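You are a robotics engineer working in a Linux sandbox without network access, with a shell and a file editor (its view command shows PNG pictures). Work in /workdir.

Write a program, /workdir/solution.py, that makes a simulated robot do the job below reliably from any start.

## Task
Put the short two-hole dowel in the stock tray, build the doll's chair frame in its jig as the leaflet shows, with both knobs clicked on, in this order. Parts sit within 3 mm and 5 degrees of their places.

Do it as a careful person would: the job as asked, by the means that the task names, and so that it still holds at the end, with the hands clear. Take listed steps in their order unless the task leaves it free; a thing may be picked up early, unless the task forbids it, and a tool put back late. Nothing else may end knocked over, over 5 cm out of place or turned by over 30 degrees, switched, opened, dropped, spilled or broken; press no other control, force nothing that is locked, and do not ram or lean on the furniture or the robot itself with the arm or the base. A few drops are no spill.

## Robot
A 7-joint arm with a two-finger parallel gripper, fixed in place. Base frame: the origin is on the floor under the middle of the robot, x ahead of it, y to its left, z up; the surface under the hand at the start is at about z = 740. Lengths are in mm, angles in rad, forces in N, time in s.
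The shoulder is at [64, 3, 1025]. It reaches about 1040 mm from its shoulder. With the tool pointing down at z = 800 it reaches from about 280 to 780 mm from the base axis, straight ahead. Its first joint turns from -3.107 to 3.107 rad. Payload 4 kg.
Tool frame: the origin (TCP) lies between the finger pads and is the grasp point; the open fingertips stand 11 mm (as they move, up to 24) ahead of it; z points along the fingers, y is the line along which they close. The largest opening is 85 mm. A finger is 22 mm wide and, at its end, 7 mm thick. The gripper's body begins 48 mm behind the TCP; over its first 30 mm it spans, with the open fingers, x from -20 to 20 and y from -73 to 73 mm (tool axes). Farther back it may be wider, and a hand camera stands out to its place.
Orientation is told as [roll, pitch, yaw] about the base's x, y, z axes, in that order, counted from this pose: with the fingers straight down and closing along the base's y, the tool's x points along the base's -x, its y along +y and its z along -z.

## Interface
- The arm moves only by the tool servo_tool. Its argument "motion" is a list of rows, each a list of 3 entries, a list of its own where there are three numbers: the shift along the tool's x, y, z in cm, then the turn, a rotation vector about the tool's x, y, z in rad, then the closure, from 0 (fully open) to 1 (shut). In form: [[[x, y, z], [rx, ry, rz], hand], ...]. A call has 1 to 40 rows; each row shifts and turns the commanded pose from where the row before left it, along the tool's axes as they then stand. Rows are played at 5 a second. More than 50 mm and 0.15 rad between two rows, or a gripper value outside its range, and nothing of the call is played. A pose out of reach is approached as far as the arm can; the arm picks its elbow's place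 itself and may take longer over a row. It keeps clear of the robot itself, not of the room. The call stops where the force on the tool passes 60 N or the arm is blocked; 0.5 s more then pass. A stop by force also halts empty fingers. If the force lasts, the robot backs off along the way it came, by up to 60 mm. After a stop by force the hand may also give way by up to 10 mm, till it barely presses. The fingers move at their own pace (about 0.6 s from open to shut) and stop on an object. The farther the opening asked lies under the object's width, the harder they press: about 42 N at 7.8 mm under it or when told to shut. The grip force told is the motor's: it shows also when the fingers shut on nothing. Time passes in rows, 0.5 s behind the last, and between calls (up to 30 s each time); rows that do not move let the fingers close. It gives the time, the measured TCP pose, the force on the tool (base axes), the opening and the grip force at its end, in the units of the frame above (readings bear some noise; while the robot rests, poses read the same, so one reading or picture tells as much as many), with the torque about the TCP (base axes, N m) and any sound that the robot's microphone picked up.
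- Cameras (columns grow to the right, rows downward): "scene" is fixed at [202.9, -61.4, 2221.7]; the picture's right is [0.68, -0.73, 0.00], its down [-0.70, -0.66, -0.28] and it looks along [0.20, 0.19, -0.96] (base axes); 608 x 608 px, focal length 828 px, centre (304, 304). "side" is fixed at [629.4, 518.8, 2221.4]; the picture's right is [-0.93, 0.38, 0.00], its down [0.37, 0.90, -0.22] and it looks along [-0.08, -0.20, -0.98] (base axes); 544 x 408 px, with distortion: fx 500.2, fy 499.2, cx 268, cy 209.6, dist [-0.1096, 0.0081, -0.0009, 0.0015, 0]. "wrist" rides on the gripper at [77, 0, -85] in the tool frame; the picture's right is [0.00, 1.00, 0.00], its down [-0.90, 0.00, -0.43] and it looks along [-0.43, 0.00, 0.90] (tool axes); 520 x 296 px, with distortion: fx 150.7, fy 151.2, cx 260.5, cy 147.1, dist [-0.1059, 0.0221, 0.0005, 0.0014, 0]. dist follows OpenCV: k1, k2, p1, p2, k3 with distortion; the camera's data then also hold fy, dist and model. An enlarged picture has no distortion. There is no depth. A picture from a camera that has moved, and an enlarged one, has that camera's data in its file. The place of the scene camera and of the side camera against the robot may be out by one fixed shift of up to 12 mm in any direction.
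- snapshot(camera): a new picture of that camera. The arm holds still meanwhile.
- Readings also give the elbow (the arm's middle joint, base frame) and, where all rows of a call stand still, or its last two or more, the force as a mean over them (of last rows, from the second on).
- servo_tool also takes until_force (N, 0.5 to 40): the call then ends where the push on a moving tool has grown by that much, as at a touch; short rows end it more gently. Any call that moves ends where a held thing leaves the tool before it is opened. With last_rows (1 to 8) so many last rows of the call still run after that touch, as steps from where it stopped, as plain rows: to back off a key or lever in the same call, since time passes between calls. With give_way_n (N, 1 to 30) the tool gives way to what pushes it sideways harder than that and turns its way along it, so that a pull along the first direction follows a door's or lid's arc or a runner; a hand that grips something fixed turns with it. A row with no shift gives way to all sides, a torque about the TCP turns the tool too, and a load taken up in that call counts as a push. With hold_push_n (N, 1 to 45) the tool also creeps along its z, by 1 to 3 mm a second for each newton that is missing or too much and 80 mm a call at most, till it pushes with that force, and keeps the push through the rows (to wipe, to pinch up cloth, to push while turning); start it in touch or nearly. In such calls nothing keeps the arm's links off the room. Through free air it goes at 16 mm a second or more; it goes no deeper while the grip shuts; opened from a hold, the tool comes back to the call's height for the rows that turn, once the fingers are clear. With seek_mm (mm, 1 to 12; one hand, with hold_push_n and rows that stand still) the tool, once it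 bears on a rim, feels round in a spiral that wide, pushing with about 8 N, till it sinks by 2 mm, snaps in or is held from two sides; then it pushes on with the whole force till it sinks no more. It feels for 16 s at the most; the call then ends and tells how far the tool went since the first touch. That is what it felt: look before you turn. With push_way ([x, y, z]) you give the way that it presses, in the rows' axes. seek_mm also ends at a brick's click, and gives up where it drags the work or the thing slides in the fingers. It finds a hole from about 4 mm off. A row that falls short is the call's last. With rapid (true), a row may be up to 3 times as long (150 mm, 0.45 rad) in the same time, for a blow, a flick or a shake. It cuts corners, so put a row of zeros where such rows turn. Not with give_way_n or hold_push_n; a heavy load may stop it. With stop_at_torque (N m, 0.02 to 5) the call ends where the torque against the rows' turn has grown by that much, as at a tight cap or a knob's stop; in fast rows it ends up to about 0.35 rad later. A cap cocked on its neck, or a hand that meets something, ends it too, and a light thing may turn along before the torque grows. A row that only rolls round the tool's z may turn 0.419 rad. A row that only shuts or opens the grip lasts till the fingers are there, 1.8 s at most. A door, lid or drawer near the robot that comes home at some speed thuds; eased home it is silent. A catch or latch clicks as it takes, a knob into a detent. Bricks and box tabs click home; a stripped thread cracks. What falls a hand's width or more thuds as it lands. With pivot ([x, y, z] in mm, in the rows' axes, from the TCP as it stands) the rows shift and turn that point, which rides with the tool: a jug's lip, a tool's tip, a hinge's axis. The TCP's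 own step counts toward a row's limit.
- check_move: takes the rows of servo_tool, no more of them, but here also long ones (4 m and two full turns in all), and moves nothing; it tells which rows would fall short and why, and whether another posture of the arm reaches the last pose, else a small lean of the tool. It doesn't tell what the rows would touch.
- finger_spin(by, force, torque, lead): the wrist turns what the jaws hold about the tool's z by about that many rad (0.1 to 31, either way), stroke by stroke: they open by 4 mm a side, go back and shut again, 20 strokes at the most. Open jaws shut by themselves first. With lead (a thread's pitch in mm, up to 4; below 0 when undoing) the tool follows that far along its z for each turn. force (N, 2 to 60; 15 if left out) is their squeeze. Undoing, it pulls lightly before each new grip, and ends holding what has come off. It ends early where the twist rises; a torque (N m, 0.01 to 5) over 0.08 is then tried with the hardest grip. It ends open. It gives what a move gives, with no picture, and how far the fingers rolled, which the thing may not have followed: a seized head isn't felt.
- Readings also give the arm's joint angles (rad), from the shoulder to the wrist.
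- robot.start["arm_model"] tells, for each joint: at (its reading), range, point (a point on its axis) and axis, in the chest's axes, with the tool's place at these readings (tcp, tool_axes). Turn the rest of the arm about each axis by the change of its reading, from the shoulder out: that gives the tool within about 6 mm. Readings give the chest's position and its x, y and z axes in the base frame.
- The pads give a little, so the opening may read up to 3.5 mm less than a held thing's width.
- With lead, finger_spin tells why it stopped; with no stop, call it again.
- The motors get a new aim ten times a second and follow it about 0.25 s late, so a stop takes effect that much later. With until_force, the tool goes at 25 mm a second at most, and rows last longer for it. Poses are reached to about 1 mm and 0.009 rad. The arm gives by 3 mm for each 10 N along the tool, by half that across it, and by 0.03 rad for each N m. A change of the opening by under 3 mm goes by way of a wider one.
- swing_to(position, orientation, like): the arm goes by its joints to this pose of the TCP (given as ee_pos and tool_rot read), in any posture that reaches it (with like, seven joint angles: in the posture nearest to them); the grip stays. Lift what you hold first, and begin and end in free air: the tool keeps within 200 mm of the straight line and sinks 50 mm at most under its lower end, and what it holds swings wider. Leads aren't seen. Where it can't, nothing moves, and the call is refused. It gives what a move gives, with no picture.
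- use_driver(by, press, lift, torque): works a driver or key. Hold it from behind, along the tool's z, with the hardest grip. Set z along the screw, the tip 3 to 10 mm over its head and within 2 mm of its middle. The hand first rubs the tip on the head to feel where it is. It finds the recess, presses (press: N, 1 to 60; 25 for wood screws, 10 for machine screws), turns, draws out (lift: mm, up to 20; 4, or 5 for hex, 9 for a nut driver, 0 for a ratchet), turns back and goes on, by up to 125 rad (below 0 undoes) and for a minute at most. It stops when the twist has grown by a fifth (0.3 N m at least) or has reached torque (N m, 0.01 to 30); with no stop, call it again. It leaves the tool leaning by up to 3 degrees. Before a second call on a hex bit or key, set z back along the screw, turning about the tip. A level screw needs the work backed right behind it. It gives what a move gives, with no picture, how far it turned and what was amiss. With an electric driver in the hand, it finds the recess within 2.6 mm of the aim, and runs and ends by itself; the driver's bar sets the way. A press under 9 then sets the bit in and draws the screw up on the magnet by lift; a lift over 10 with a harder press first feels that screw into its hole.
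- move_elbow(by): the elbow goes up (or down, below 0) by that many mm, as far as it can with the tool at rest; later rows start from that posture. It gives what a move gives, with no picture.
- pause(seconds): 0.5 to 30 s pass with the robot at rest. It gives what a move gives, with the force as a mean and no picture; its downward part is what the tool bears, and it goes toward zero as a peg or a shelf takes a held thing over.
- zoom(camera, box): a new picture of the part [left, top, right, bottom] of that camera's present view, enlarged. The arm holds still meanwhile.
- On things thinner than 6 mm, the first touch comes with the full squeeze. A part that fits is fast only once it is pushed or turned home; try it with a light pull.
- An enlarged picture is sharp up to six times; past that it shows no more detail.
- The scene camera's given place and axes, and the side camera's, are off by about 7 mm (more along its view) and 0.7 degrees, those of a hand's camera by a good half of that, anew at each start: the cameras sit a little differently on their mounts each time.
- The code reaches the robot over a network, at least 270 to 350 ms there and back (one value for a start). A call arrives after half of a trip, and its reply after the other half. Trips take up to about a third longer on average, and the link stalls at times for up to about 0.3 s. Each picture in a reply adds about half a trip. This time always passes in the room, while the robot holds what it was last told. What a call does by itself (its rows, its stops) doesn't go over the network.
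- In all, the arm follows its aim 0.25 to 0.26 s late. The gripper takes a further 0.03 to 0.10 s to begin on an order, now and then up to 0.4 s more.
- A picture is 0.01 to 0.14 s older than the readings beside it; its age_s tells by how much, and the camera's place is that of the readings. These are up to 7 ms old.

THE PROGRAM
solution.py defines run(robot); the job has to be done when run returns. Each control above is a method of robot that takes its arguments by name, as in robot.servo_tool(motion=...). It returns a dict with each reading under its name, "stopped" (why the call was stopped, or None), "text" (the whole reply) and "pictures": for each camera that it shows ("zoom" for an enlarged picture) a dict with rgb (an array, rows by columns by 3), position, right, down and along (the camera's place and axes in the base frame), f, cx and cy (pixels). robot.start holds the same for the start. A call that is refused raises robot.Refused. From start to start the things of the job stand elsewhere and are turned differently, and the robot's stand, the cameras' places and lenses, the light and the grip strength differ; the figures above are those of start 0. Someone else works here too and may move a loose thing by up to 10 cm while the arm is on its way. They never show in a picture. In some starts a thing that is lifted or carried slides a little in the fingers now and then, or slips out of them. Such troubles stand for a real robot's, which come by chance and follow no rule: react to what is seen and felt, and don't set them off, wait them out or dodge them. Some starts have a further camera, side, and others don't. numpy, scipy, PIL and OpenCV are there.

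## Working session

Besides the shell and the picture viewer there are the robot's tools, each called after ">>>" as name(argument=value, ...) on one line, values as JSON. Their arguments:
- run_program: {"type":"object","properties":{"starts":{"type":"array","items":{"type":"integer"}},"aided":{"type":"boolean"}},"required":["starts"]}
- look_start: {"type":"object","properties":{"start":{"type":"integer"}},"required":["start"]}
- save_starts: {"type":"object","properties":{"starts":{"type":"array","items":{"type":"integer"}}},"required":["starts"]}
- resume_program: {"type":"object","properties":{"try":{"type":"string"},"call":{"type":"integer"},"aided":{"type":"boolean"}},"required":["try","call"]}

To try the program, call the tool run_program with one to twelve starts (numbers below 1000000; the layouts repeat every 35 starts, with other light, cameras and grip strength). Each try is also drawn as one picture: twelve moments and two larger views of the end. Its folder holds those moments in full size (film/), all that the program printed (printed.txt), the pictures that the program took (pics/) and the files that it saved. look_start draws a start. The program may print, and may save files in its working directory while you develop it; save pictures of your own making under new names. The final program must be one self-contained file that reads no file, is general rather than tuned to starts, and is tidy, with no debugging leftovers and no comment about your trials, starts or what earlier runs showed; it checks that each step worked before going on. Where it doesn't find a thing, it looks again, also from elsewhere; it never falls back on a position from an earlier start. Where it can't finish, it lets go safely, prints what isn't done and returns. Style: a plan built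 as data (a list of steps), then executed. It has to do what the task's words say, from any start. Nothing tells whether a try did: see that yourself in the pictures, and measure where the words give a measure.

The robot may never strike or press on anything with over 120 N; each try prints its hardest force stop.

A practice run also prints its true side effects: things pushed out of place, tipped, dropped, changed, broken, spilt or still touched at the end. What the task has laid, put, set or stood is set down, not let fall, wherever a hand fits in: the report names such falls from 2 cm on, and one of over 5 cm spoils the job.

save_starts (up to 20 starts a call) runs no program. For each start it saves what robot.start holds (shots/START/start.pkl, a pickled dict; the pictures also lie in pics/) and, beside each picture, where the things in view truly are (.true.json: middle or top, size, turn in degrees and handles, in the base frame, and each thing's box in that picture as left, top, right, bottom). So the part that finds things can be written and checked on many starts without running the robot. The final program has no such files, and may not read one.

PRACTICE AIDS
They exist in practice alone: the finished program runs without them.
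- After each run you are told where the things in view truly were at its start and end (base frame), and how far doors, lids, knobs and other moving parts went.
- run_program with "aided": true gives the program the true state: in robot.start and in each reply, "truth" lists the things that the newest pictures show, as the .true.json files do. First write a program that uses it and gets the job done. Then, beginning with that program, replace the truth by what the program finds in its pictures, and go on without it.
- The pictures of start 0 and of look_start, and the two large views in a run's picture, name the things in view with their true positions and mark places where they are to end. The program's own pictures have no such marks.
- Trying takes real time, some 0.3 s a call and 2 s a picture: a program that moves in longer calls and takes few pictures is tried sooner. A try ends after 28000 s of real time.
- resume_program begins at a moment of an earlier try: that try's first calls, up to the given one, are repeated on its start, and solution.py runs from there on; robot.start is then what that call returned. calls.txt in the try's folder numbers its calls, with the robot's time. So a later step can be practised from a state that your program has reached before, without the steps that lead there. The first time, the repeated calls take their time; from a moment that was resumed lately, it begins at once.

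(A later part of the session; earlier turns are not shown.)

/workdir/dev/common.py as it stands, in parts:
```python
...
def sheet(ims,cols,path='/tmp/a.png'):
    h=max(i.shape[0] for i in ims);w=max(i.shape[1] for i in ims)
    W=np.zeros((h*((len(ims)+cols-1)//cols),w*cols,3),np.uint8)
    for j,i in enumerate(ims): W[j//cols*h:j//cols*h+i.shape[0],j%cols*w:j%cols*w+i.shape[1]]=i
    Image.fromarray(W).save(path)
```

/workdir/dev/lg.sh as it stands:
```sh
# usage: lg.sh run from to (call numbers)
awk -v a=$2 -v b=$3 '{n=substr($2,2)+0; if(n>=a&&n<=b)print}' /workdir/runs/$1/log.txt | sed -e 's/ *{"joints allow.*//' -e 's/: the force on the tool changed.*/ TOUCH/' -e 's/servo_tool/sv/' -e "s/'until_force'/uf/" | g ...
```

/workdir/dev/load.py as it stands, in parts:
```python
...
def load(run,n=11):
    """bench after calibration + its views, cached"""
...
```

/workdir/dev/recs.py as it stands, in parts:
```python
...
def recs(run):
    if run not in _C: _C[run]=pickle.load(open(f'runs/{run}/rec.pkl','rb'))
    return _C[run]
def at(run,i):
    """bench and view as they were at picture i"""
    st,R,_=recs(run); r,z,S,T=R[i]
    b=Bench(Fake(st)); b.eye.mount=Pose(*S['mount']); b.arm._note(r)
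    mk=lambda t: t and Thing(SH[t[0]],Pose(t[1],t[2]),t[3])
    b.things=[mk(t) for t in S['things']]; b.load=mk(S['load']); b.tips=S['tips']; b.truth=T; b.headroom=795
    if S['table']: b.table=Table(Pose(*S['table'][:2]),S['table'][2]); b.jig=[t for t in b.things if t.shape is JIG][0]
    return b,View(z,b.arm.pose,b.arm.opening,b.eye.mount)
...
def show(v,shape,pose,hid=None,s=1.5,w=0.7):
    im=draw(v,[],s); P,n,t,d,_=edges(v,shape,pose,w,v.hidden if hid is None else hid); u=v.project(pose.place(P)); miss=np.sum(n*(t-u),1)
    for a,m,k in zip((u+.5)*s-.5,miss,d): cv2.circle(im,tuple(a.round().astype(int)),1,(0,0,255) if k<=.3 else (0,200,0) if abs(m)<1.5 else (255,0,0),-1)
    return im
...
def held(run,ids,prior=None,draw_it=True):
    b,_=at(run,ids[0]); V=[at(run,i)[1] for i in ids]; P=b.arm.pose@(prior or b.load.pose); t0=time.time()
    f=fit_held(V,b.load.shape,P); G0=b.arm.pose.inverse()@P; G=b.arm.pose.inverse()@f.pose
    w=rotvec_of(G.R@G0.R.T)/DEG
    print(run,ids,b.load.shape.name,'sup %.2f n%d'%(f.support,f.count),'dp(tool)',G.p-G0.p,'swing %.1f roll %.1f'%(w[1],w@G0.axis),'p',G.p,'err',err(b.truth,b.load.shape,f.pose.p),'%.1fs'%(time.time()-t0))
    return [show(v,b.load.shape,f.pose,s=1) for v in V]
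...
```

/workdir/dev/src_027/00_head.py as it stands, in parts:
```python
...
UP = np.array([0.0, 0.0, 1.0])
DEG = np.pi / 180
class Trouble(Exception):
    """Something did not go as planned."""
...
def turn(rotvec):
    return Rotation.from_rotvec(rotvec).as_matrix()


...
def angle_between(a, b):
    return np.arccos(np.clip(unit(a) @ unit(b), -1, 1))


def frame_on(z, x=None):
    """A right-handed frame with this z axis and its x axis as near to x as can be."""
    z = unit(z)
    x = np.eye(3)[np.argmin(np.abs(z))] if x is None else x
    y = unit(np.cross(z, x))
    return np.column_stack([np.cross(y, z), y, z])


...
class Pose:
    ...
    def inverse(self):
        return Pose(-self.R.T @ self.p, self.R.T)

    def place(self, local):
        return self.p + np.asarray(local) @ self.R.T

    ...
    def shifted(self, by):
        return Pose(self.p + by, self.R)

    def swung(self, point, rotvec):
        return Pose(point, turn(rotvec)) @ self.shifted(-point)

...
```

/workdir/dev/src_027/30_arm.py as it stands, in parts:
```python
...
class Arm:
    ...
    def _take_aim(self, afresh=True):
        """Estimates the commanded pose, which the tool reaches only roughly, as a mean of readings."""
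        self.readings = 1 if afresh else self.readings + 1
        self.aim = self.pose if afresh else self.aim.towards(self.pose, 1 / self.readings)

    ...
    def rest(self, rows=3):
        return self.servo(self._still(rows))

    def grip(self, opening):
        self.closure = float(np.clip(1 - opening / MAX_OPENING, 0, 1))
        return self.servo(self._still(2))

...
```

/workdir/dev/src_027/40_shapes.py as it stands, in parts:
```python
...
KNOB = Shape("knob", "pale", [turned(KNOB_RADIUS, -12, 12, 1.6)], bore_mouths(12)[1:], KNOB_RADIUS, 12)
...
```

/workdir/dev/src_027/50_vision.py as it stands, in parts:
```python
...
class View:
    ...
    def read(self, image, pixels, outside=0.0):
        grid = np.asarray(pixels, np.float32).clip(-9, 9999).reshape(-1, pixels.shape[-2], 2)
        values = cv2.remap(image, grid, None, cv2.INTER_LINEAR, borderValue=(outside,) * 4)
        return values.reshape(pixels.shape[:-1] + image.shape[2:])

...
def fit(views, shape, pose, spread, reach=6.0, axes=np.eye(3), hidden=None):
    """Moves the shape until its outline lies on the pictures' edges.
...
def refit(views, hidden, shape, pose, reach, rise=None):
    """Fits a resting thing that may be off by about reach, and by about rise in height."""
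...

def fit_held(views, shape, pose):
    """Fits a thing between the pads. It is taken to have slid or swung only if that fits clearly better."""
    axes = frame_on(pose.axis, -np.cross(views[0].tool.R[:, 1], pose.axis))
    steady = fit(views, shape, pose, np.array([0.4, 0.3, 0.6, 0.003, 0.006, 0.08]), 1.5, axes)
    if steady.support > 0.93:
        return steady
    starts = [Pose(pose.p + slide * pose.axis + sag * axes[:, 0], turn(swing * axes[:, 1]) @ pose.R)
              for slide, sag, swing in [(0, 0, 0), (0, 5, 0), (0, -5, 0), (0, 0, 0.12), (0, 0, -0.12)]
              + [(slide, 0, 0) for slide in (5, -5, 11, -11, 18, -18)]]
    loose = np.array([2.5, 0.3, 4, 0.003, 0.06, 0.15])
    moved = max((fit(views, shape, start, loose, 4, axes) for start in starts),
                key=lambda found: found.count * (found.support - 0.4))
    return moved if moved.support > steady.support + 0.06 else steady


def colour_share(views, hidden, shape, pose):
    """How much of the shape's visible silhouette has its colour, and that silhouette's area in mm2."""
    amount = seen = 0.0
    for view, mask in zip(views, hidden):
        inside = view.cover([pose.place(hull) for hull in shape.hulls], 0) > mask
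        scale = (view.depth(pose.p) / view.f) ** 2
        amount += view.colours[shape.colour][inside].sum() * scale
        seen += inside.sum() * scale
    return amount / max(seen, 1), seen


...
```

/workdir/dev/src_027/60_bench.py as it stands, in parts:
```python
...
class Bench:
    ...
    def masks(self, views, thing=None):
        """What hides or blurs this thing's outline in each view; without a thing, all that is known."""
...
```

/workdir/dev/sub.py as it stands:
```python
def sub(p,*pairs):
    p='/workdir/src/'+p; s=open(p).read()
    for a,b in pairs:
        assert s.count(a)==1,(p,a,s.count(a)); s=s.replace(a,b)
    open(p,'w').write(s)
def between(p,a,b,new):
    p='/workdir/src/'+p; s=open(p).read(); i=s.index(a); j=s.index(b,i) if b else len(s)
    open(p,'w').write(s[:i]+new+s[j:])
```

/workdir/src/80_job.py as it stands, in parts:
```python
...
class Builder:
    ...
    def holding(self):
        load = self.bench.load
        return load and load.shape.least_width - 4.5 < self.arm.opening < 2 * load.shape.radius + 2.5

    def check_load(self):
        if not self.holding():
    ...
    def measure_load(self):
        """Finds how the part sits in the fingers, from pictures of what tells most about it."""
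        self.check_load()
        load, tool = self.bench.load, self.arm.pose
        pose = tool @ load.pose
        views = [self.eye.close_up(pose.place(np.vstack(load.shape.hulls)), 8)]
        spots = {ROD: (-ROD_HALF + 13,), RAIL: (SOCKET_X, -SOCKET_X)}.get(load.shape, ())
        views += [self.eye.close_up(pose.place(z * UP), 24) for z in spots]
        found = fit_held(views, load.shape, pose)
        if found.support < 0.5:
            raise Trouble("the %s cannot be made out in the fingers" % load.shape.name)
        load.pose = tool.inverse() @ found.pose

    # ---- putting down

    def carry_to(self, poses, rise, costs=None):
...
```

```bash
cd /workdir && sh dev/lg.sh 028_start30 66 90; sh dev/lg.sh 028_start30 255 280
```

```text
 184.7 #66 . swing_to 0 [808.3 -20.7 854.8] F [ 0.4 0.5 -0.7] w 19.6 0.0 
 184.7 #66 < travel Hold(lean 85 roll 0 p[-10. 0. 18.4] tilt 21 yroll -20 cost 3.2 q[-0.1 1.1 0. 0.8 -0.3 1.1 -0.9]) 
 186.3 #67 . sv 3 [808.1 -20.5 854.8] F [0. 0. 0.1] w 19.6 0.0 
 186.3 #67 > confirm <rod [808.6 -7.6 758.3]>
 186.3 #67 > gone_from_view 
 186.3 #68 . zoom rec 18
 186.3 #68 < gone_from_view [] 
 186.3 #68 > measure <rod [808.6 -7.6 758.3]> 0
 186.3 #69 . zoom rec 19
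 186.3 #69 < measure Fit([808.4 -6.5 758.2] ax[ 42.3 -90.6 0. ] sup 1.00 n129) 
 189.6 #70 . sv 4 [806. -19.5 819.5] F [-0.2 0.1 -0.3] w 19.6 0.1 
 192.9 #71 . sv 12 {uf: 5} [806.6 -20.2 779.9] F [ 0.5 -0.2 -0.2] w 19.6 0.0 
 195.0 #72 . sv 6 {uf: 4} [808. -19.8 774.5] F [-0.5 0.6 -0.4] w 18.9 0.1 
 195.0 #72 > measure <rod [808.4 -6.5 758.2]>
 195.0 #73 . zoom rec 20
 195.0 #73 < measure Fit([808.6 -6.9 758.3] ax[ 42.2 -90.6 0.1] sup 0.99 n145) 
 197.1 #74 . sv 2 [808. -19.8 774.9] F [-0.1 0. -0.1] w 12.0 17.6 
 197.1 #74 < take_hold Hold(lean 85 roll 0 p[-10. 0. 18.4] tilt 21 yroll -20 cost 3.2 q[-0.1 1.1 0. 0.8 -0.3 1.1 -0.9]) 
 200.0 #75 . sv 10 [807.5 -21.2 855.2] F [-0.1 0. -0.1] w 12.2 17.9 
 200.0 #75 < fetch cpu 4
 200.0 #75 > fit_in stand the first rod in the jig
 200.0 #75 > carry_to [36] 146.0
 200.0 #75 > travel [33]
 205.7 #76 . swing_to 0 [ 883.4 295.2 1059.2] F [-0.6 -0.2 -0.6] w 12.2 17.8 
 211.1 #77 . swing_to 0 [ 613.1 229.5 1155.1] F [-0.7 -0.8 0.6] w 12.2 17.9 
 213.3 #78 . swing_to 0 [ 612.6 229.5 1004.6] F [-0.7 -0.5 0.1] w 12.2 17.8 
 213.3 #78 < travel Hold(lean 85 roll -0 p[-10.3 0. 18.6] tilt 85 yroll 0 cost 0.2 q[ 0.9 0.9 0. 1.8 -1.5 -1.4 0.5]) 
 214.8 #79 . sv 3 [ 612.6 229.6 1005.1] F [ 0.1 0.2 -0. ] w 12.2 18.1 
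 214.8 #79 < carry_to Pose([627.9 220.9 847.3] ax[ -0. -0. 100.]) 
 214.8 #79 > enter stand the first rod in the jig [0, 0]
 217.1 #80 . sv 7 [610.6 230.1 897.2] F [ 0.1 -0.3 -0.4] w 12.2 17.9 
 217.1 #80 > measure_load 
 217.1 #81 . zoom rec 21
 217.1 #82 . zoom rec 22
 217.1 #82 > fit_held [, ] rod Pose([625.9 221.4 885.3] ax[ 0. -0.5 100. ])
 217.1 #82 < fit_held Fit([625.4 221.6 886.9] ax[-12.8 4.5 99.1] sup 0.30 n197) 
 217.1 #82 ! measure_load the rod cannot be made out in the fingers
 217.1 #82 ! enter the rod cannot be made out in the fingers
 217.1 #82 ! fit_in the rod cannot be made out in the fingers
 217.1 #82 ! attempt the rod cannot be made out in the fingers
 217.1 #82 > attempt stand the first rod in the jig
 217.1 #82 > recover stand the first rod in the jig
 217.1 #82 > fit_in stand the first rod in the jig
 217.1 #82 > carry_to [36] 146.0
 217.1 #82 > travel [33]
 222.8 #83 . sv 7 [611.3 230.2 958.2] F [0.2 0. 0.2] w 12.2 17.3 
 224.6 #84 . swing_to 0 [ 612.7 229.8 1005.5] F [ 0. 0.5 -0.2] w 12.2 18.2 
 224.6 #84 < travel Hold(lean 85 roll -0 p[-10.3 0. 18.6] tilt 85 yroll 0 cost 0.2 q[ 0.9 0.9 0. 1.8 -1.5 -1.4 0.5]) 
 226.2 #85 . sv 3 [ 612.7 229.9 1005.2] F [-0.1 0.1 -0.2] w 12.2 17.9 
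 226.2 #85 < carry_to Pose([627.9 220.9 847.3] ax[ -0. -0. 100.]) 
 226.2 #85 > enter stand the first rod in the jig [0, 0]
 228.4 #86 . sv 7 [614.3 227.7 896.6] F [-0.1 -0.2 -0.6] w 12.2 17.1 
 228.4 #86 > measure_load 
 228.4 #87 . zoom rec 23
 228.4 #88 . zoom rec 24
 228.4 #88 > fit_held [, ] rod Pose([629.6 218.9 884.7] ax[ 0.2 0.1 100. ])
 228.4 #88 < fit_held Fit([628.1 219.7 886.2] ax[-10.5 3.8 99.4] sup 0.29 n208) 
 228.4 #88 ! measure_load the rod cannot be made out in the fingers
 228.4 #88 ! enter the rod cannot be made out in the fingers
 228.4 #88 ! fit_in the rod cannot be made out in the fingers
 228.4 #88 ! attempt the rod cannot be made out in the fingers
 228.4 #88 > attempt stand the first rod in the jig
 228.4 #88 > recover stand the first rod in the jig
 228.4 #88 > set_aside 
 228.4 #88 > carry_to [432] 80.0 [432]
 228.4 #88 > travel [50]
 235.3 #89 . sv 7 [612.2 228.8 956.8] F [-0. 0. -0.5] w 12.2 18.0 
 243.2 #90 . swing_to 0 [ 441.6 666.9 1087. ] F [ 0.4 -0.1 -0.4] w 12.2 18.2 
 698.4 #255 . sv 2 [300.9 492.8 765.9] F [-0.1 -0.1 0.5] w 25.2 20.4 
 698.4 #255 < take_hold Hold(lean 53 roll 0 p[-4.5 0. 17.5] tilt 53 yroll -0 cost 2.9 q[ 0.7 0.8 0. 1.8 1.8 -1. -0.6]) 
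 701.2 #256 . sv 9 [301. 493.1 846. ] F [ 0.1 -0.4 0. ] w 25.2 20.9 
 701.2 #256 > fit_in thread the first orange bead on
 701.2 #256 > carry_to [72] 179.0
 701.2 #256 > travel [31]
 703.5 #257 . swing_to 0 [324.8 510.4 972. ] F [-0.2 0.1 -0.1] w 25.2 20.6 
 706.1 #258 . swing_to 0 [584.5 301.8 999.8] F [ 3.1 -8.1 0.7] w 12.6 0.1 the held thing left the tool; the commanded pose is now the measured one {'heard': 'thud'}
 706.1 #258 ! travel a swing was stopped: the held thing left the tool; the commanded pose is now the measured one
 706.1 #258 ! carry_to a swing was stopped: the held thing left the tool; the commanded pose is now the measured one
 706.1 #258 ! fit_in a swing was stopped: the held thing left the tool; the commanded pose is now the measured one
 706.1 #258 ! attempt a swing was stopped: the held thing left the tool; the commanded pose is now the measured one
 706.1 #258 > attempt thread the first orange bead on
 706.1 #258 > recover thread the first orange bead on
 706.1 #258 > let_go 30
 707.6 #259 . sv 2 [ 578.8 310.6 1000.9] F [0.1 0. 0.1] w 32.9 0.1 
 709.5 #260 . sv 5 [ 576.6 310.4 1031.2] F [-0.2 0. 0.2] w 32.9 0.1 
 709.5 #260 ! let_go a move fell short
 709.5 #260 ! recover a move fell short
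 709.5 #260 ! attempt a move fell short
 709.5 #260 > attempt thread the first orange bead on
 709.5 #260 > fetch thread the first orange bead on
 709.5 #260 > picks <orange bead [538.6 459.5 751.3]> fit [72] 179.0
 709.5 #260 < picks [6] 
 709.5 #260 > pick_up [6] False
 709.5 #260 > take_hold [6] False
 711.4 #261 . sv 2 [ 576.6 310.3 1031. ] F [ 0.2 -0. 0.2] w 32.9 0.0 
 711.4 #261 > travel [6]
 711.4 #261 REFUSED swing_to it found no way there; nothing moved
 719.7 #262 . swing_to 0 [528. 459.9 845.5] F [ 0. -0.2 0.5] w 32.9 0.0 
 719.7 #262 < travel Hold(lean 53 roll 0 p[-4.5 0. 17.5] tilt 53 yroll -0 cost 4.0 q[ 1.1 0.9 0. 1.6 1.5 0.8 -2.3]) 
 721.1 #263 . sv 3 [528. 459.9 845.6] F [ 0. 0. -0.1] w 32.9 0.1 
 721.1 #263 > confirm <orange bead [538.6 459.5 751.3]>
 721.1 #263 > gone_from_view 
 721.1 #264 . zoom rec 65
 721.1 #264 < gone_from_view [] 
 721.1 #264 > measure <orange bead [538.6 459.5 751.3]> 0
 721.1 #265 . zoom rec 66
 721.1 #265 < measure Fit([538.3 460. 751.3] ax[ -0. -0. 100.] sup 1.00 n203) 
 724.4 #266 . sv 4 [526.3 459.5 810.6] F [ 0. -0.1 0.1] w 32.9 0.0 
 727.4 #267 . sv 10 {uf: 5} [528. 459.5 771.1] F [0.8 0.9 0.2] w 32.9 0.0 
 729.5 #268 . sv 6 {uf: 4} [526.8 459.7 765.3] F [-0.1 1.3 0.3] w 32.9 0.2 
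 729.5 #268 > measure <orange bead [538.3 460. 751.3]>
 729.5 #269 . zoom rec 67
 729.5 #269 < measure Fit([538.1 459.9 751.4] ax[ -0. 0. 100.] sup 1.00 n240) 
 731.7 #270 . sv 2 [527.3 459.7 765.8] F [-0.4 -0.1 1.1] w 25.2 20.9 
 731.7 #270 < take_hold Hold(lean 53 roll 0 p[-4.5 0. 17.5] tilt 53 yroll -0 cost 4.0 q[ 1.1 0.9 0. 1.6 1.5 0.8 -2.3]) 
 734.4 #271 . sv 9 [527. 459.9 846.2] F [ 0.5 -0.1 0.1] w 25.2 21.0 
 734.4 #271 > fit_in thread the first orange bead on
 734.4 #271 > carry_to [72] 179.0
 734.4 #271 > travel [31]
 737.0 #272 . swing_to 0 [ 537.2 482.4 1004.6] F [-0.5 0.1 -0.7] w 25.2 20.6 
 739.2 #273 . swing_to 0 [ 618. 224.7 1001.5] F [-0.6 0.6 0.6] w 25.2 20.8 
 739.2 #273 < travel Hold(lean 53 roll -0 p[-5. 0. 17.5] tilt 53 yroll -0 cost 1.2 q[ 0.8 0.5 0. 1.8 1.3 0.8 -2. ]) 
 740.8 #274 . sv 3 [ 617.9 224.7 1001.6] F [0.1 0. 0.1] w 25.2 20.9 
 740.8 #274 < carry_to Pose([627.9 220.9 808.3] ax[ 0. 0. 100.]) 
 740.8 #274 > enter thread the first orange bead on [0, 0]
 742.5 #275 . sv 4 [595.5 204.3 992.3] F [-0.5 -0.5 -0.2] w 25.2 21.2 
 742.5 #275 > measure_load 
 742.5 #276 . zoom rec 68
 742.5 #276 > fit_held [] orange bead Pose([605.8 200.5 977.8] ax[ 0.1 0.4 100. ])
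 742.5 #276 < fit_held Fit([605.9 201. 978. ] ax[ -0.3 0.6 100. ] sup 0.97 n201) 
 745.1 #277 . sv 4 [615.5 224.5 978.9] F [-0. -0.1 -0.2] w 25.2 20.7 
 748.4 #278 . sv 12 {uf: 7} [617.5 223.6 962.3] F [-0.9 0.6 -0.6] w 25.2 20.6 
 748.4 #278 < enter True 
 748.4 #278 > sink thread the first orange bead on
 756.2 #279 . sv 34 {uf: 5} [618.2 222.9 828. ] F [ 0.1 0.8 -0.6] w 25.2 20.9 
 758.7 #280 . sv 14 {uf: 5} [619. 224.2 823.3] F [-0.4 0.1 1.2] w 25.2 20.8 stopped in row 8 TOUCH
 758.7 #280 > let_go 179.0
```

```bash
cd /workdir && python dev/recs.py 028_start30 20 21 22 23 24; echo; sh dev/lg.sh 028_start30 150 163 | grep zoom
```

```text
 419.8 #155 . zoom rec 38
 419.8 #156 . zoom rec 39
 431.6 #161 . zoom rec 40
 431.6 #162 . zoom rec 41
```

View /tmp/a.png

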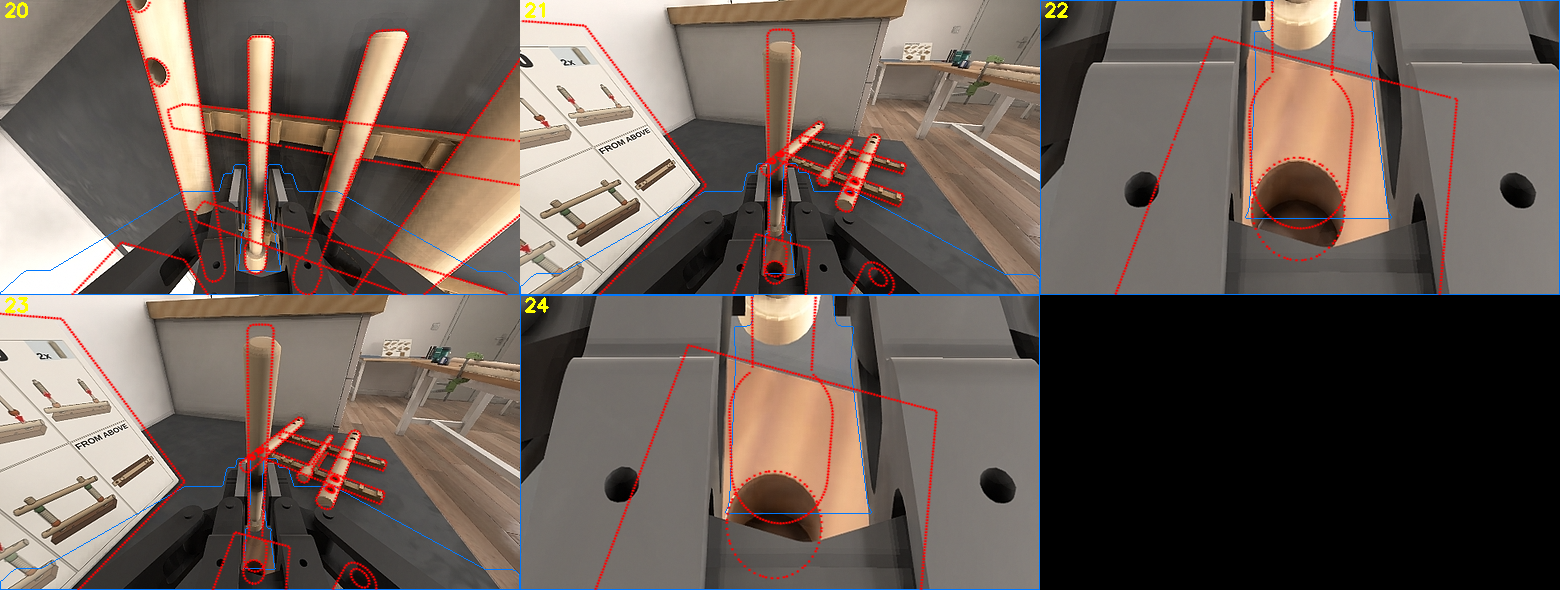

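```bash
cd /workdir && sh dev/lg.sh 028_start25 104 150 | grep -v "measure_load\|> fit_held"; for r in runs/028_* runs/027_*; do echo -n "$r "; grep -B1 "< take_hold" $r/log.txt | grep servo | awk '{for(i=1;i<=NF;i++) if($i=="w") printf "%s/%s ",$(i+1),$(i+2)}'; echo; done
```

```text
 280.5 #104 . zoom rec 29
 280.5 #105 . zoom rec 30
 280.5 #105 < fit_held Fit([557. 291. 883.9] ax[ -0. 0. 100.] sup 0.97 n229) 
 283.4 #106 . sv 4 [560.8 279.5 882.7] F [ 0. -0. -0.1] w 12.1 37.9 
 286.1 #107 . sv 12 {uf: 7} [561.8 279.4 876.6] F [0.4 0.1 0.6] w 12.1 38.4 stopped in row 9 TOUCH
 288.0 #108 . sv 5 [561.3 277.8 887.6] F [-0.1 0. -0.1] w 12.1 38.3 
 288.0 #108 < enter False 
 288.0 #108 > enter stand the first rod in the jig [-1, 0]
 289.6 #109 . sv 4 [558.6 277.9 897. ] F [-0. -0.3 0.1] w 12.1 37.7 
 289.6 #110 . zoom rec 31
 289.6 #111 . zoom rec 32
 289.6 #111 < fit_held Fit([556.3 290.5 886. ] ax[ -0.1 -0. 100. ] sup 0.97 n229) 
 292.6 #112 . sv 4 [556.9 277.1 882.4] F [-0.1 0. -0.6] w 12.1 38.4 
 295.9 #113 . sv 12 {uf: 7} [557.4 279.5 866. ] F [2.1 0.2 0. ] w 12.1 38.4 
 295.9 #113 < enter True 
 295.9 #113 > sink stand the first rod in the jig
 297.0 #114 . sv 1 {uf: 5} [557.7 279.6 863.9] F [ 2.1 1.5 -0.5] w 12.1 38.2 
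 299.9 #115 . sv 14 {uf: 5} [557.2 279.4 857.1] F [ 0.8 -0.4 1.4] w 12.1 38.0 stopped in row 10 TOUCH
 299.9 #115 > let_go 146.0
 301.4 #116 . sv 2 [556.4 279.4 856.9] F [ 0.4 -0.2 0.1] w 18.8 0.1 
 304.9 #117 . sv 13 [ 558.4 279.3 1002.8] F [ 0.2 -0.1 0.2] w 18.8 0.1 
 304.9 #117 < fit_in cpu 7
 304.9 #117 > inspect stand the first rod in the jig
 304.9 #117 > travel [18]
 306.8 #118 . swing_to 0 [ 557.9 278.8 1047.4] F [ 0.4 -0.5 0.3] w 18.8 0.0 
 311.0 #119 . swing_to 0 [453.3 327.6 979.8] F [0.9 0.4 0.6] w 18.8 0.1 
 315.3 #120 . swing_to 0 [ 455.7 315.1 1049.2] F [ 0.3 -0.2 -0.4] w 18.8 0.0 
 316.8 #121 . sv 3 [ 455.7 315.1 1048.9] F [ 0.2 -0.2 0. ] w 18.8 0.0 
 316.8 #121 > measure <rod [557. 291.1 846.9]> 0
 316.8 #122 . zoom rec 33
 316.8 #122 < measure Fit([557. 291. 846.9] ax[ -0. -0. 100.] sup 0.86 n193) 
 316.8 #122 < inspect Pose([557. 291. 846.9] ax[ -0. -0. 100.]) 
 316.8 #122 > see_tips stand the first rod in the jig Pose([557. 291. 846.9] ax[ -0. -0. 100.])
 316.8 #123 . zoom rec 34
 316.8 #123 tip 0 0.8 91 [-0.2 -0.2 0. ]
 316.8 #123 < attempt cpu 16
 316.8 #123 < carry_out cpu 16
 316.8 #123 > carry_out stand the second rod in the jig
 316.8 #123 > attempt stand the second rod in the jig
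 316.8 #123 > fetch stand the second rod in the jig
 316.8 #123 > picks <rod [647.9 59.9 757.9]> fit [36] 146.0
 316.8 #123 < picks [92] cpu 3
 316.8 #123 > pick_up [92] False
 316.8 #123 > take_hold [92] False
 322.5 #124 . sv 2 [ 455.7 315.1 1049. ] F [0. 0.2 0. ] w 18.8 0.1 
 322.5 #124 > travel [92]
 326.8 #125 . swing_to 0 [655.6 50.7 856.5] F [-0.8 -1. 0. ] w 18.8 0.1 
 326.8 #125 < travel Hold(lean 85 roll 0 p[-10. 0. 20.4] tilt 5 yroll 0 cost 3.4 q[ 0. 0.9 0. 1.1 -0.1 1.2 -0.9]) 
 328.3 #126 . sv 3 [655.6 51.1 857. ] F [ 0. 0. -0.2] w 18.8 0.1 
 328.3 #126 > confirm <rod [647.9 59.9 757.9]>
 328.3 #126 > gone_from_view 
 328.3 #127 . zoom rec 35
 328.3 #127 < gone_from_view [] 
 328.3 #127 > measure <rod [647.9 59.9 757.9]> 0
 328.3 #128 . zoom rec 36
 328.3 #128 < measure Fit([647.8 61. 757.8] ax[ 64.8 -76.2 0. ] sup 0.99 n167) 
 331.3 #129 . sv 4 [654.8 51. 823.4] F [ 0.1 0.1 -0.4] w 18.8 0.1 
 334.2 #130 . sv 10 {uf: 5} [654.7 52.3 783.8] F [0.5 0. 0. ] w 18.8 0.1 
 336.2 #131 . sv 5 {uf: 4} [655.3 53.7 778.1] F [ 0.1 0.3 -0.9] w 18.8 0.0 
 336.2 #131 > measure <rod [647.8 61. 757.8]>
 336.2 #132 . zoom rec 37
 336.2 #132 < measure Fit([647.4 60.9 757.8] ax[ 64.8 -76.1 0.1] sup 0.99 n145) 
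 338.3 #133 . sv 2 [655.4 53.7 778.2] F [0. 0.2 0.2] w 12.5 34.0 
 338.3 #133 < take_hold Hold(lean 85 roll 0 p[-10. 0. 20.4] tilt 5 yroll 0 cost 3.4 q[ 0. 0.9 0. 1.1 -0.1 1.2 -0.9]) 
 341.1 #134 . sv 10 [656.6 52.1 857.3] F [-0.3 0.2 -0.1] w 12.5 33.8 
 341.1 #134 < fetch cpu 4
 341.1 #134 > fit_in stand the second rod in the jig
 341.1 #134 > carry_to [36] 146.0
 341.1 #134 > travel [19]
 346.7 #135 . swing_to 0 [ 646.9 52.1 1224. ] F [ 0.5 -0.5 0.4] w 12.5 34.1 
 351.7 #136 . swing_to 0 [ 817.9 124.6 1226. ] F [-0.4 -0.9 -0.8] w 12.5 34.1 
 357.0 #137 . swing_to 0 [ 427.3 393.5 1114.7] F [-0.5 -0.3 -1.2] w 12.5 34.0 
 358.8 #138 . swing_to 0 [ 436.4 395.7 1003.2] F [0.2 0.4 0. ] w 12.5 34.0 
 358.8 #138 < travel Hold(lean 85 roll -0 p[-8.6 0. 21.2] tilt 85 yroll 0 cost 0.3 q[ 0.2 0.8 0. 1.9 1.6 -1.5 -0.4]) 
 360.3 #139 . sv 3 [ 436.1 395.8 1003.3] F [-0.2 -0.1 -0.2] w 12.5 34.1 
 360.3 #139 < carry_to Pose([432.8 415.8 846.9] ax[ 0. 0. 100.]) 
 360.3 #139 > enter stand the second rod in the jig [0, 0]
 362.6 #140 . sv 7 [436.9 395.6 892. ] F [ 0.3 0.2 -0.5] w 12.5 33.9 
 362.6 #141 . zoom rec 38
 362.6 #142 . zoom rec 39
 362.6 #142 < fit_held Fit([433.4 415.8 881.6] ax[ 0.1 -0.6 100. ] sup 0.90 n255) 
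 366.6 #143 . sv 4 [436.2 395.1 882.4] F [ 0.1 -0.1 -0.1] w 12.5 34.7 
 369.9 #144 . sv 12 {uf: 7} [435.9 396.1 867.4] F [ 0.2 0.8 -0.4] w 12.5 34.1 
 369.9 #144 < enter True 
 369.9 #144 > sink stand the second rod in the jig
 371.0 #145 . sv 1 {uf: 5} [435.2 396.5 865.4] F [0.9 1. 0.8] w 12.5 34.3 
 374.3 #146 . sv 14 {uf: 5} [436.2 395.5 856.7] F [0.6 0.3 1.8] w 12.5 33.4 stopped in row 12 TOUCH
 374.3 #146 > let_go 146.0
 375.8 #147 . sv 2 [436.2 395.5 856.7] F [-0.1 0.1 0.4] w 19.2 0.1 
 379.3 #148 . sv 13 [ 435.4 395.4 1001.5] F [0.5 0.1 0.5] w 19.2 0.1 
 379.3 #148 < fit_in cpu 4
 379.3 #148 > inspect stand the second rod in the jig
 379.3 #148 > travel [18]
 381.2 #149 . swing_to 0 [ 435.1 395. 1054.6] F [-0.7 -0.1 -0.4] w 19.2 0.0 
 386.4 #150 . swing_to 0 [ 744. 325.3 1038.6] F [-0.4 -0.2 0.3] w 19.2 0.0 
runs/028_start21 25.1/28.5 12.4/28.4 12.1/26.0 25.2/29.2 25.8/34.8 25.3/35.0 24.2/34.0 23.5/28.5 25.7/34.2 25.6/34.7 25.5/28.6 21.5/34.4 22.0/34.3 
runs/028_start22 25.3/21.6 12.6/18.2 11.5/20.2 25.2/18.2 25.6/21.5 25.3/21.5 23.7/21.4 23.9/17.8 25.7/21.7 25.6/22.0 25.1/18.4 22.2/21.3 22.2/22.1 
runs/028_start23 25.3/29.1 11.7/28.6 12.4/27.1 25.2/30.5 25.4/36.5 25.5/37.3 23.6/36.4 24.0/30.3 25.7/37.2 25.8/36.7 25.7/30.1 22.1/36.5 22.1/36.4 
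runs/028_start24 25.1/23.8 12.4/22.1 12.3/20.0 25.2/22.0 25.2/26.8 25.5/27.1 24.2/26.1 23.6/22.4 25.6/26.6 25.6/27.0 25.5/26.6 22.1/26.2 21.9/21.5 
runs/028_start25 25.2/38.5 12.1/38.1 12.5/34.0 25.3/36.2 25.6/44.8 25.8/45.0 23.6/44.6 23.6/35.8 25.6/44.6 25.7/44.6 25.7/35.6 22.1/44.6 21.4/44.0 
runs/028_start26 25.3/31.7 12.5/26.9 12.2/29.4 25.0/26.2 25.6/26.7 25.1/27.6 25.9/32.1 25.6/31.9 23.7/31.6 23.7/25.8 24.9/32.1 25.8/31.8 25.5/25.9 25.1/26.5 21.9/25.3 21.9/25.9 
runs/028_start27 25.1/31.6 12.0/30.8 12.4/26.5 25.3/29.9 25.6/37.1 25.4/36.5 24.1/35.7 23.8/29.9 25.1/36.7 25.5/36.6 25.8/30.4 25.5/36.3 21.8/36.7 21.9/30.1 
runs/028_start28 25.4/34.2 12.2/33.6 12.4/28.4 25.2/33.9 25.7/39.8 24.9/40.2 24.0/39.4 23.5/32.8 25.5/39.8 25.5/40.2 25.1/31.4 21.6/38.9 21.6/32.2 
runs/028_start30 25.2/18.3 12.0/17.6 12.3/17.4 12.4/17.9 12.2/17.7 25.5/17.3 25.2/20.4 25.2/20.9 26.0/20.8 23.8/16.7 23.6/16.7 25.8/21.4 25.6/20.5 25.3/20.7 21.5/17.5 22.1/17.0 
runs/028_start31 25.3/43.5 12.2/38.7 12.2/31.5 25.2/35.8 25.4/44.2 25.7/44.0 24.0/43.6 24.1/43.2 25.7/44.5 25.4/43.4 25.0/43.4 21.9/43.5 21.7/35.2 
runs/028_start32 25.0/31.2 12.3/26.5 12.1/24.7 25.0/26.7 25.2/32.3 25.6/31.7 23.6/25.4 24.0/25.5 26.0/31.6 25.5/31.9 25.5/29.0 25.4/27.3 21.7/31.2 22.1/26.1 
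runs/028_start34 25.3/31.3 12.0/31.7 12.3/27.7 25.3/30.8 25.7/37.7 25.7/37.7 23.6/30.4 23.7/36.8 25.4/37.6 25.1/37.8 25.5/30.8 22.4/37.5 21.9/37.6 
runs/027_start18 25.3/30.5 12.5/26.2 12.4/25.0 25.3/27.9 25.1/34.4 25.6/33.7 23.6/33.2 24.0/33.3 25.2/33.3 25.6/33.5 25.1/33.7 21.6/33.5 22.0/33.5 
runs/027_start19 25.3/25.3 11.9/22.0 12.5/23.7 25.2/21.1 25.7/25.9 25.9/25.9 23.8/20.6 23.6/25.6 25.7/26.0 25.8/25.3 25.6/20.6 21.9/25.2 21.5/21.4 
```

```bash
cd /workdir && sh dev/lg.sh 028_start25 78 104 | grep "uf: 7\|< fit_held\|> enter\|travel Hold\|sv 4"; sh dev/lg.sh 028_start25 372 392 | grep "uf: \|< fit_held\|> enter\|travel Hold\|sv 5"; sh dev/lg.sh 028_start34 108 124 | grep "uf: \|< fit_held\|> enter\|travel Hold\|sv 4"
```

```text
 240.2 #78 > enter stand the first rod in the jig [0, 0]
 242.7 #81 < fit_held Fit([556.2 292.8 883.6] ax[ 0.6 -0.8 100. ] sup 0.96 n224) 
 245.6 #82 . sv 4 [560.5 278.5 883.8] F [-0.1 -0.5 -0.4] w 12.1 38.3 
 248.7 #83 . sv 12 {uf: 7} [559.2 277.5 875. ] F [-1. 0.6 1.4] w 12.1 38.4 stopped in row 11 TOUCH
 250.7 #84 > enter stand the first rod in the jig [0, 0]
 252.4 #85 . sv 4 [560. 276.4 894.3] F [-0.1 -0.2 0. ] w 12.1 38.1 
 252.4 #87 < fit_held Fit([557.6 289.6 883.5] ax[ 0.2 0.4 100. ] sup 0.98 n227) 
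 255.4 #88 . sv 4 [558.8 277.1 882.4] F [-0.1 -0.2 -0.2] w 12.1 38.3 
 258.3 #89 . sv 12 {uf: 7} [559.3 278. 874.9] F [ 0.1 -0.2 0.6] w 12.1 38.3 stopped in row 10 TOUCH
 260.2 #90 > enter stand the first rod in the jig [0, 1]
 261.9 #91 . sv 4 [559.5 277.7 894. ] F [-0.2 -0.1 -0.1] w 12.1 38.5 
 261.9 #93 < fit_held Fit([557.1 291. 883.2] ax[ -0.2 -0.1 100. ] sup 0.98 n230) 
 264.8 #94 . sv 4 [559.3 277.8 882.5] F [ 0. 0. -0.1] w 12.1 37.7 
 267.6 #95 . sv 12 {uf: 7} [559.2 279.6 874.7] F [-0.8 -0.3 0.4] w 12.1 38.0 stopped in row 9 TOUCH
 269.4 #96 > enter stand the first rod in the jig [0, -1]
 271.2 #97 . sv 4 [559.8 279. 896.4] F [-0.1 0.2 0. ] w 12.1 38.4 
 271.2 #99 < fit_held Fit([557.4 292.1 885.5] ax[ -0.1 -0.3 100. ] sup 0.98 n232) 
 274.2 #100 . sv 4 [560.2 276.1 882.5] F [-0.1 0. -0.2] w 12.1 38.7 
 276.9 #101 . sv 12 {uf: 7} [559.5 276.1 876.7] F [-0.2 -0.2 0.9] w 12.1 38.5 stopped in row 9 TOUCH
 278.8 #102 > enter stand the first rod in the jig [1, 0]
 280.5 #103 . sv 4 [559.3 278.3 894.9] F [-0.3 0.2 -0. ] w 12.1 38.5 
 949.8 #374 < fit_held Fit([471.8 332.5 979.4] ax[-70.3 71.1 0. ] sup 0.94 n563) 
 953.6 #375 . sv 5 [493.4 351.2 982.4] F [-0.2 0.5 -0.9] w 25.7 36.1 
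 956.0 #376 . sv 8 {uf: 7} [493.6 351. 972.3] F [-1. -0.5 2.9] w 25.7 35.8 
 957.9 #377 . sv 5 [493.7 350.9 970.4] F [ 0.1 -0.1 0.5] w 25.7 36.2 
 960.0 #378 > enter thread the upper rail on by its inner holes [0, 0]
 961.9 #379 . sv 5 [472.6 329. 995.8] F [-0.1 -0.3 -1. ] w 25.7 36.0 
 961.9 #382 < fit_held Fit([473.3 331.4 978.6] ax[-71.1 70.3 1. ] sup 0.93 n561) 
 965.6 #383 . sv 5 [495.8 352.1 983.3] F [-0. 0. -1.1] w 25.7 35.4 
 968.4 #384 . sv 9 {uf: 7} [494.7 350.6 971.1] F [-0.3 -0.2 0.3] w 25.7 36.0 
 970.3 #385 . sv 5 [494.7 350.6 971.1] F [-0.2 0.1 -0.9] w 25.7 36.0 
 972.5 #386 . sv 7 {uf: 5} [494.7 349.9 943.6] F [-1.2 0.2 -1.3] w 25.7 35.6 
 975.4 #387 . sv 14 {uf: 5} [494.3 351.7 939. ] F [-0.1 -0.7 1.1] w 25.7 36.2 stopped in row 10 TOUCH
 303.3 #108 < travel Hold(lean 85 roll 0 p[-10.5 0. 19.5] tilt 85 yroll 0 cost 0.5 q[ 0.1 0.8 0. 1.9 1.7 -1.5 -0.4]) cpu 4
 304.8 #109 > enter stand the second rod in the jig [0, 0]
 307.1 #112 < fit_held Fit([432.2 348.2 885.8] ax[ -0. -1.9 100. ] sup 1.00 n256) 
 311.1 #113 . sv 4 [436.3 325.3 884.8] F [ 0. -0.1 0.1] w 12.3 28.1 
 313.9 #114 . sv 12 {uf: 7} [436.4 324.4 876.7] F [0.5 0. 0.2] w 12.3 28.6 stopped in row 10 TOUCH
 315.8 #115 > enter stand the second rod in the jig [0, 0]
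 317.4 #116 . sv 4 [437.5 324.3 898.4] F [ 0.2 -0.1 0. ] w 12.3 28.2 
 317.4 #118 < fit_held Fit([433.8 344.9 885.8] ax[ 0.8 0.7 100. ] sup 1.00 n286) 
 320.2 #119 . sv 4 [436.3 324.1 884.8] F [-0.1 -0. -0.4] w 12.3 28.2 
 323.5 #120 . sv 12 {uf: 7} [436.4 324.3 867.5] F [-0.6 -0.7 -0.4] w 12.3 27.9 
 324.6 #121 . sv 1 {uf: 5} [436.5 324.1 865.2] F [-0.1 -0.2 0.3] w 12.3 28.0 
 327.5 #122 . sv 14 {uf: 5} [436.4 324.1 859. ] F [-0.5 0.3 1.4] w 12.3 28.0 stopped in row 10 TOUCH
```

```bash
cd /workdir && sh dev/lg.sh 027_start19 404 412 | grep -v swing; cat > /tmp/t3.py <<'E'
exec(open('/workdir/dev/recs.py').read())
run='027_start19'; ims=[]
for i in (102,103):
    b,v=at(run,i); k=[t for t in b.things if t.shape is KNOB][-1]; h=b.masks([v],k)
    f=refit([v],h,KNOB,k.pose,4,rise=.3); print(f.support,f.count,f.pose.p-k.pose.p)
    ims+=[show(v,KNOB,f.pose,h[0],1.4),show(v,KNOB,k.pose,h[0],1.4)]
sheet(ims,2)
E
python /tmp/t3.py
```

```text
1065.6 #404 . sv 6 [ 545. 290.1 1008.7] F [0.1 0. 0.1] w 29.1 0.1 
1065.6 #404 > inspect click the second knob on
1065.6 #404 > travel [6]
1071.9 #407 . sv 3 [444.9 249.2 985.9] F [-0.2 -0.1 -0.1] w 29.1 0.0 
1071.9 #407 > measure <knob [549.8 288.1 948.4]> 0
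1071.9 #408 . zoom rec 102
1071.9 #408 < measure Fit([549.4 288.2 948.4] ax[ -0. 0. 100.] sup 0.49 n80) 
1071.9 #408 > travel [9]
1078.7 #410 . sv 3 [ 448.8 200.8 1014.9] F [-0.1 0.2 -0. ] w 29.1 0.0 
1078.7 #410 > measure <knob [549.8 288.1 948.4]> 0
1078.7 #411 . zoom rec 103
1078.7 #411 < measure Fit([549.5 287.9 948.4] ax[ -0. 0. 100.] sup 1.00 n56) 
1078.7 #411 < inspect Pose([549.5 287.9 948.4] ax[ -0. 0. 100.]) 
1078.7 #411 > see_tips click the second knob on Pose([549.5 287.9 948.4] ax[ -0. 0. 100.])
1078.7 #411 < attempt cpu 15
1078.7 #411 < carry_out cpu 15
0.4875 80 [-0.35  0.13 -0.02]
1.0 56 [-0.29 -0.17  0.01]
```

View /tmp/a.png

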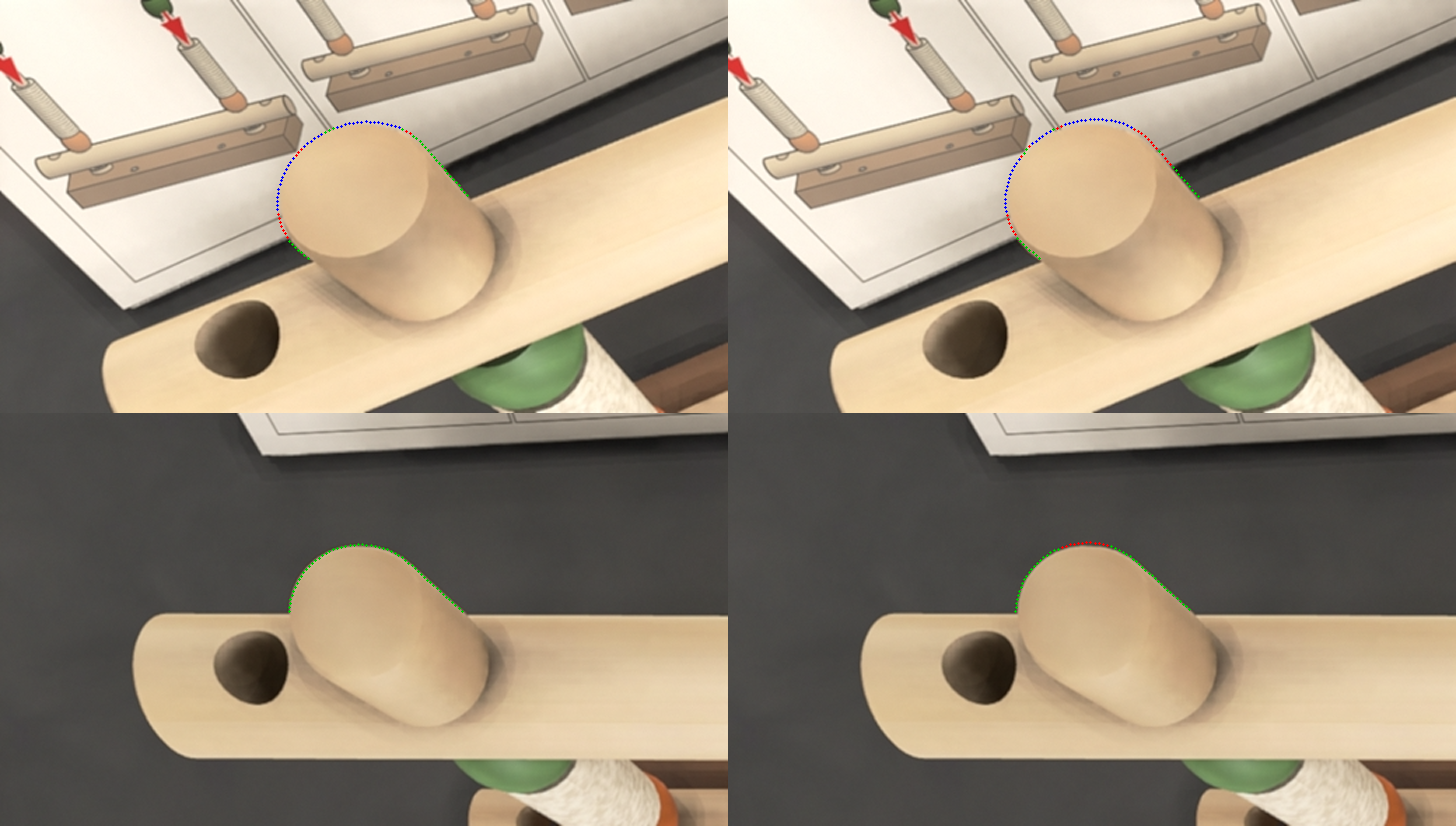

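```bash
cd /workdir && cat > /tmp/e.py <<'E'
exec(open('/workdir/dev/sub.py').read())
between('50_vision.py','def fit_held(views, shape, pose):','def colour_share(','''def fit_held(views, shape, pose):
    """Fits a thing between the pads. It is taken to have slid or swung only if that fits clearly better."""
    tool = views[0].tool
    axes = frame_on(pose.axis, -np.cross(tool.R[:, 1], pose.axis))
    best = fit(views, shape, pose, np.array([0.4, 0.3, 0.6, 0.003, 0.006, 0.08]), 1.5, axes)
    a_little = ([(0, 0, 0), (0, 5, 0), (0, -5, 0), (0, 0, 0.12), (0, 0, -0.12)]
                + [(slide, 0, 0) for slide in (5, -5, 11, -11, 18, -18)])
    a_lot = product((0, 10, -10), (0,), np.outer(np.arange(0.24, 0.9, 0.12), (1, -1)).ravel())
    for good_enough, changes in ((0.93, a_little), (0.7, a_lot)):
        if best.support > good_enough:
            break
        fits = []
        for slide, sag, swing in changes:
            start = pose.shifted(axes @ (sag, 0, slide)).swung(tool.place(18 * UP), swing * axes[:, 1])
            fits.append(fit(views, shape, start, np.array([2.5, 0.3, 4, 0.003, 0.06, 0.15]), 4,
                            turn(swing * axes[:, 1]) @ axes))
        moved = max(fits, key=lambda found: found.count * (found.support - 0.4))
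        best = moved if moved.support > best.support + 0.06 else best
    return best


''')
sub('80_job.py',("""        load.pose = tool.inverse() @ found.pose
""","""        load.pose = tool.inverse() @ found.pose
        if angle_between(found.pose.axis, pose.axis) > 10 * DEG:
            raise Trouble("the %s has swung in the fingers" % load.shape.name)
"""),
("""        load = self.bench.load
        if self.engaged or not self.holding():
""","""        load = self.bench.load
        self.arm.settle()
        if self.engaged or not self.holding():
"""))
sub('30_arm.py',("""    def grip(self, opening):""","""    def settle(self):
        \"\"\"Lets the arm come to rest after a stop, and takes its bearings from there.\"\"\"
        self.rest()
        self._take_aim()

    def grip(self, opening):"""))
E
python /tmp/e.py; sh dev/build.sh; cat > /tmp/t4.py <<'E'
exec(open('/workdir/dev/recs.py').read())
ims=[]
for ids in ((21,22),(23,24),(38,39),(40,41)): ims+=held('028_start30',ids)
sheet(ims,4)
E
python /tmp/t4.py; cat dev/heldall.py
```

```text
2058 solution.py
028_start30 (21, 22) rod sup 0.86 n133 dp(tool) [ 0.5  -0.46  3.17] swing 20.8 roll 0.2 p [-9.84 -0.46 21.79] err [-1.1  1.2  0.5] 3.2s
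028_start30 (23, 24) rod sup 0.84 n133 dp(tool) [ 0.51 -0.46  3.07] swing 20.9 roll 0.3 p [-9.83 -0.46 21.69] err [-0.4  0.8 -0. ] 2.9s
028_start30 (38, 39) rod sup 0.86 n130 dp(tool) [ 0.9  -0.01  4.61] swing 20.9 roll 2.3 p [-8.95 -0.01 24.34] err [-0.  -2.1  0.5] 2.9s
028_start30 (40, 41) rod sup 0.87 n130 dp(tool) [ 0.87 -0.02  4.55] swing 20.8 roll 2.2 p [-8.98 -0.02 24.28] err [ 0.6 -1.6 -0.3] 2.9s
exec(open('/workdir/dev/recs.py').read())
import re
for run in sys.argv[1:]:
    L=open(f'runs/{run}/log.txt').read().split('\n')
    for i,l in enumerate(L):
        if '> measure_load' in l:
            ids=[]
            for m in L[i+1:i+5]:
                if 'zoom rec' in m: ids.append(int(m.split()[-1]))
            old=[m for m in L[i+1:i+12] if '< fit_held' in m]
            b,_=at(run,ids[0])
            if b.load.shape in (ROD,RAIL,DOWEL) or os.environ.get('ALL'):
                V=[at(run,j)[1] for j in ids]; f=fit_held(V,b.load.shape,b.arm.pose@b.load.pose)
                po=np.array(re.search(r'Fit\(\[(.*?)\]',old[0])[1].split(),float)
                print(run,ids,b.load.shape.name,'sup %.2f n%d'%(f.support,f.count),'old',re.search(r'sup.*\)',old[0])[0],'d',f.pose.p-po,'err',err(b.truth,b.load.shape,f.pose.p))
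```

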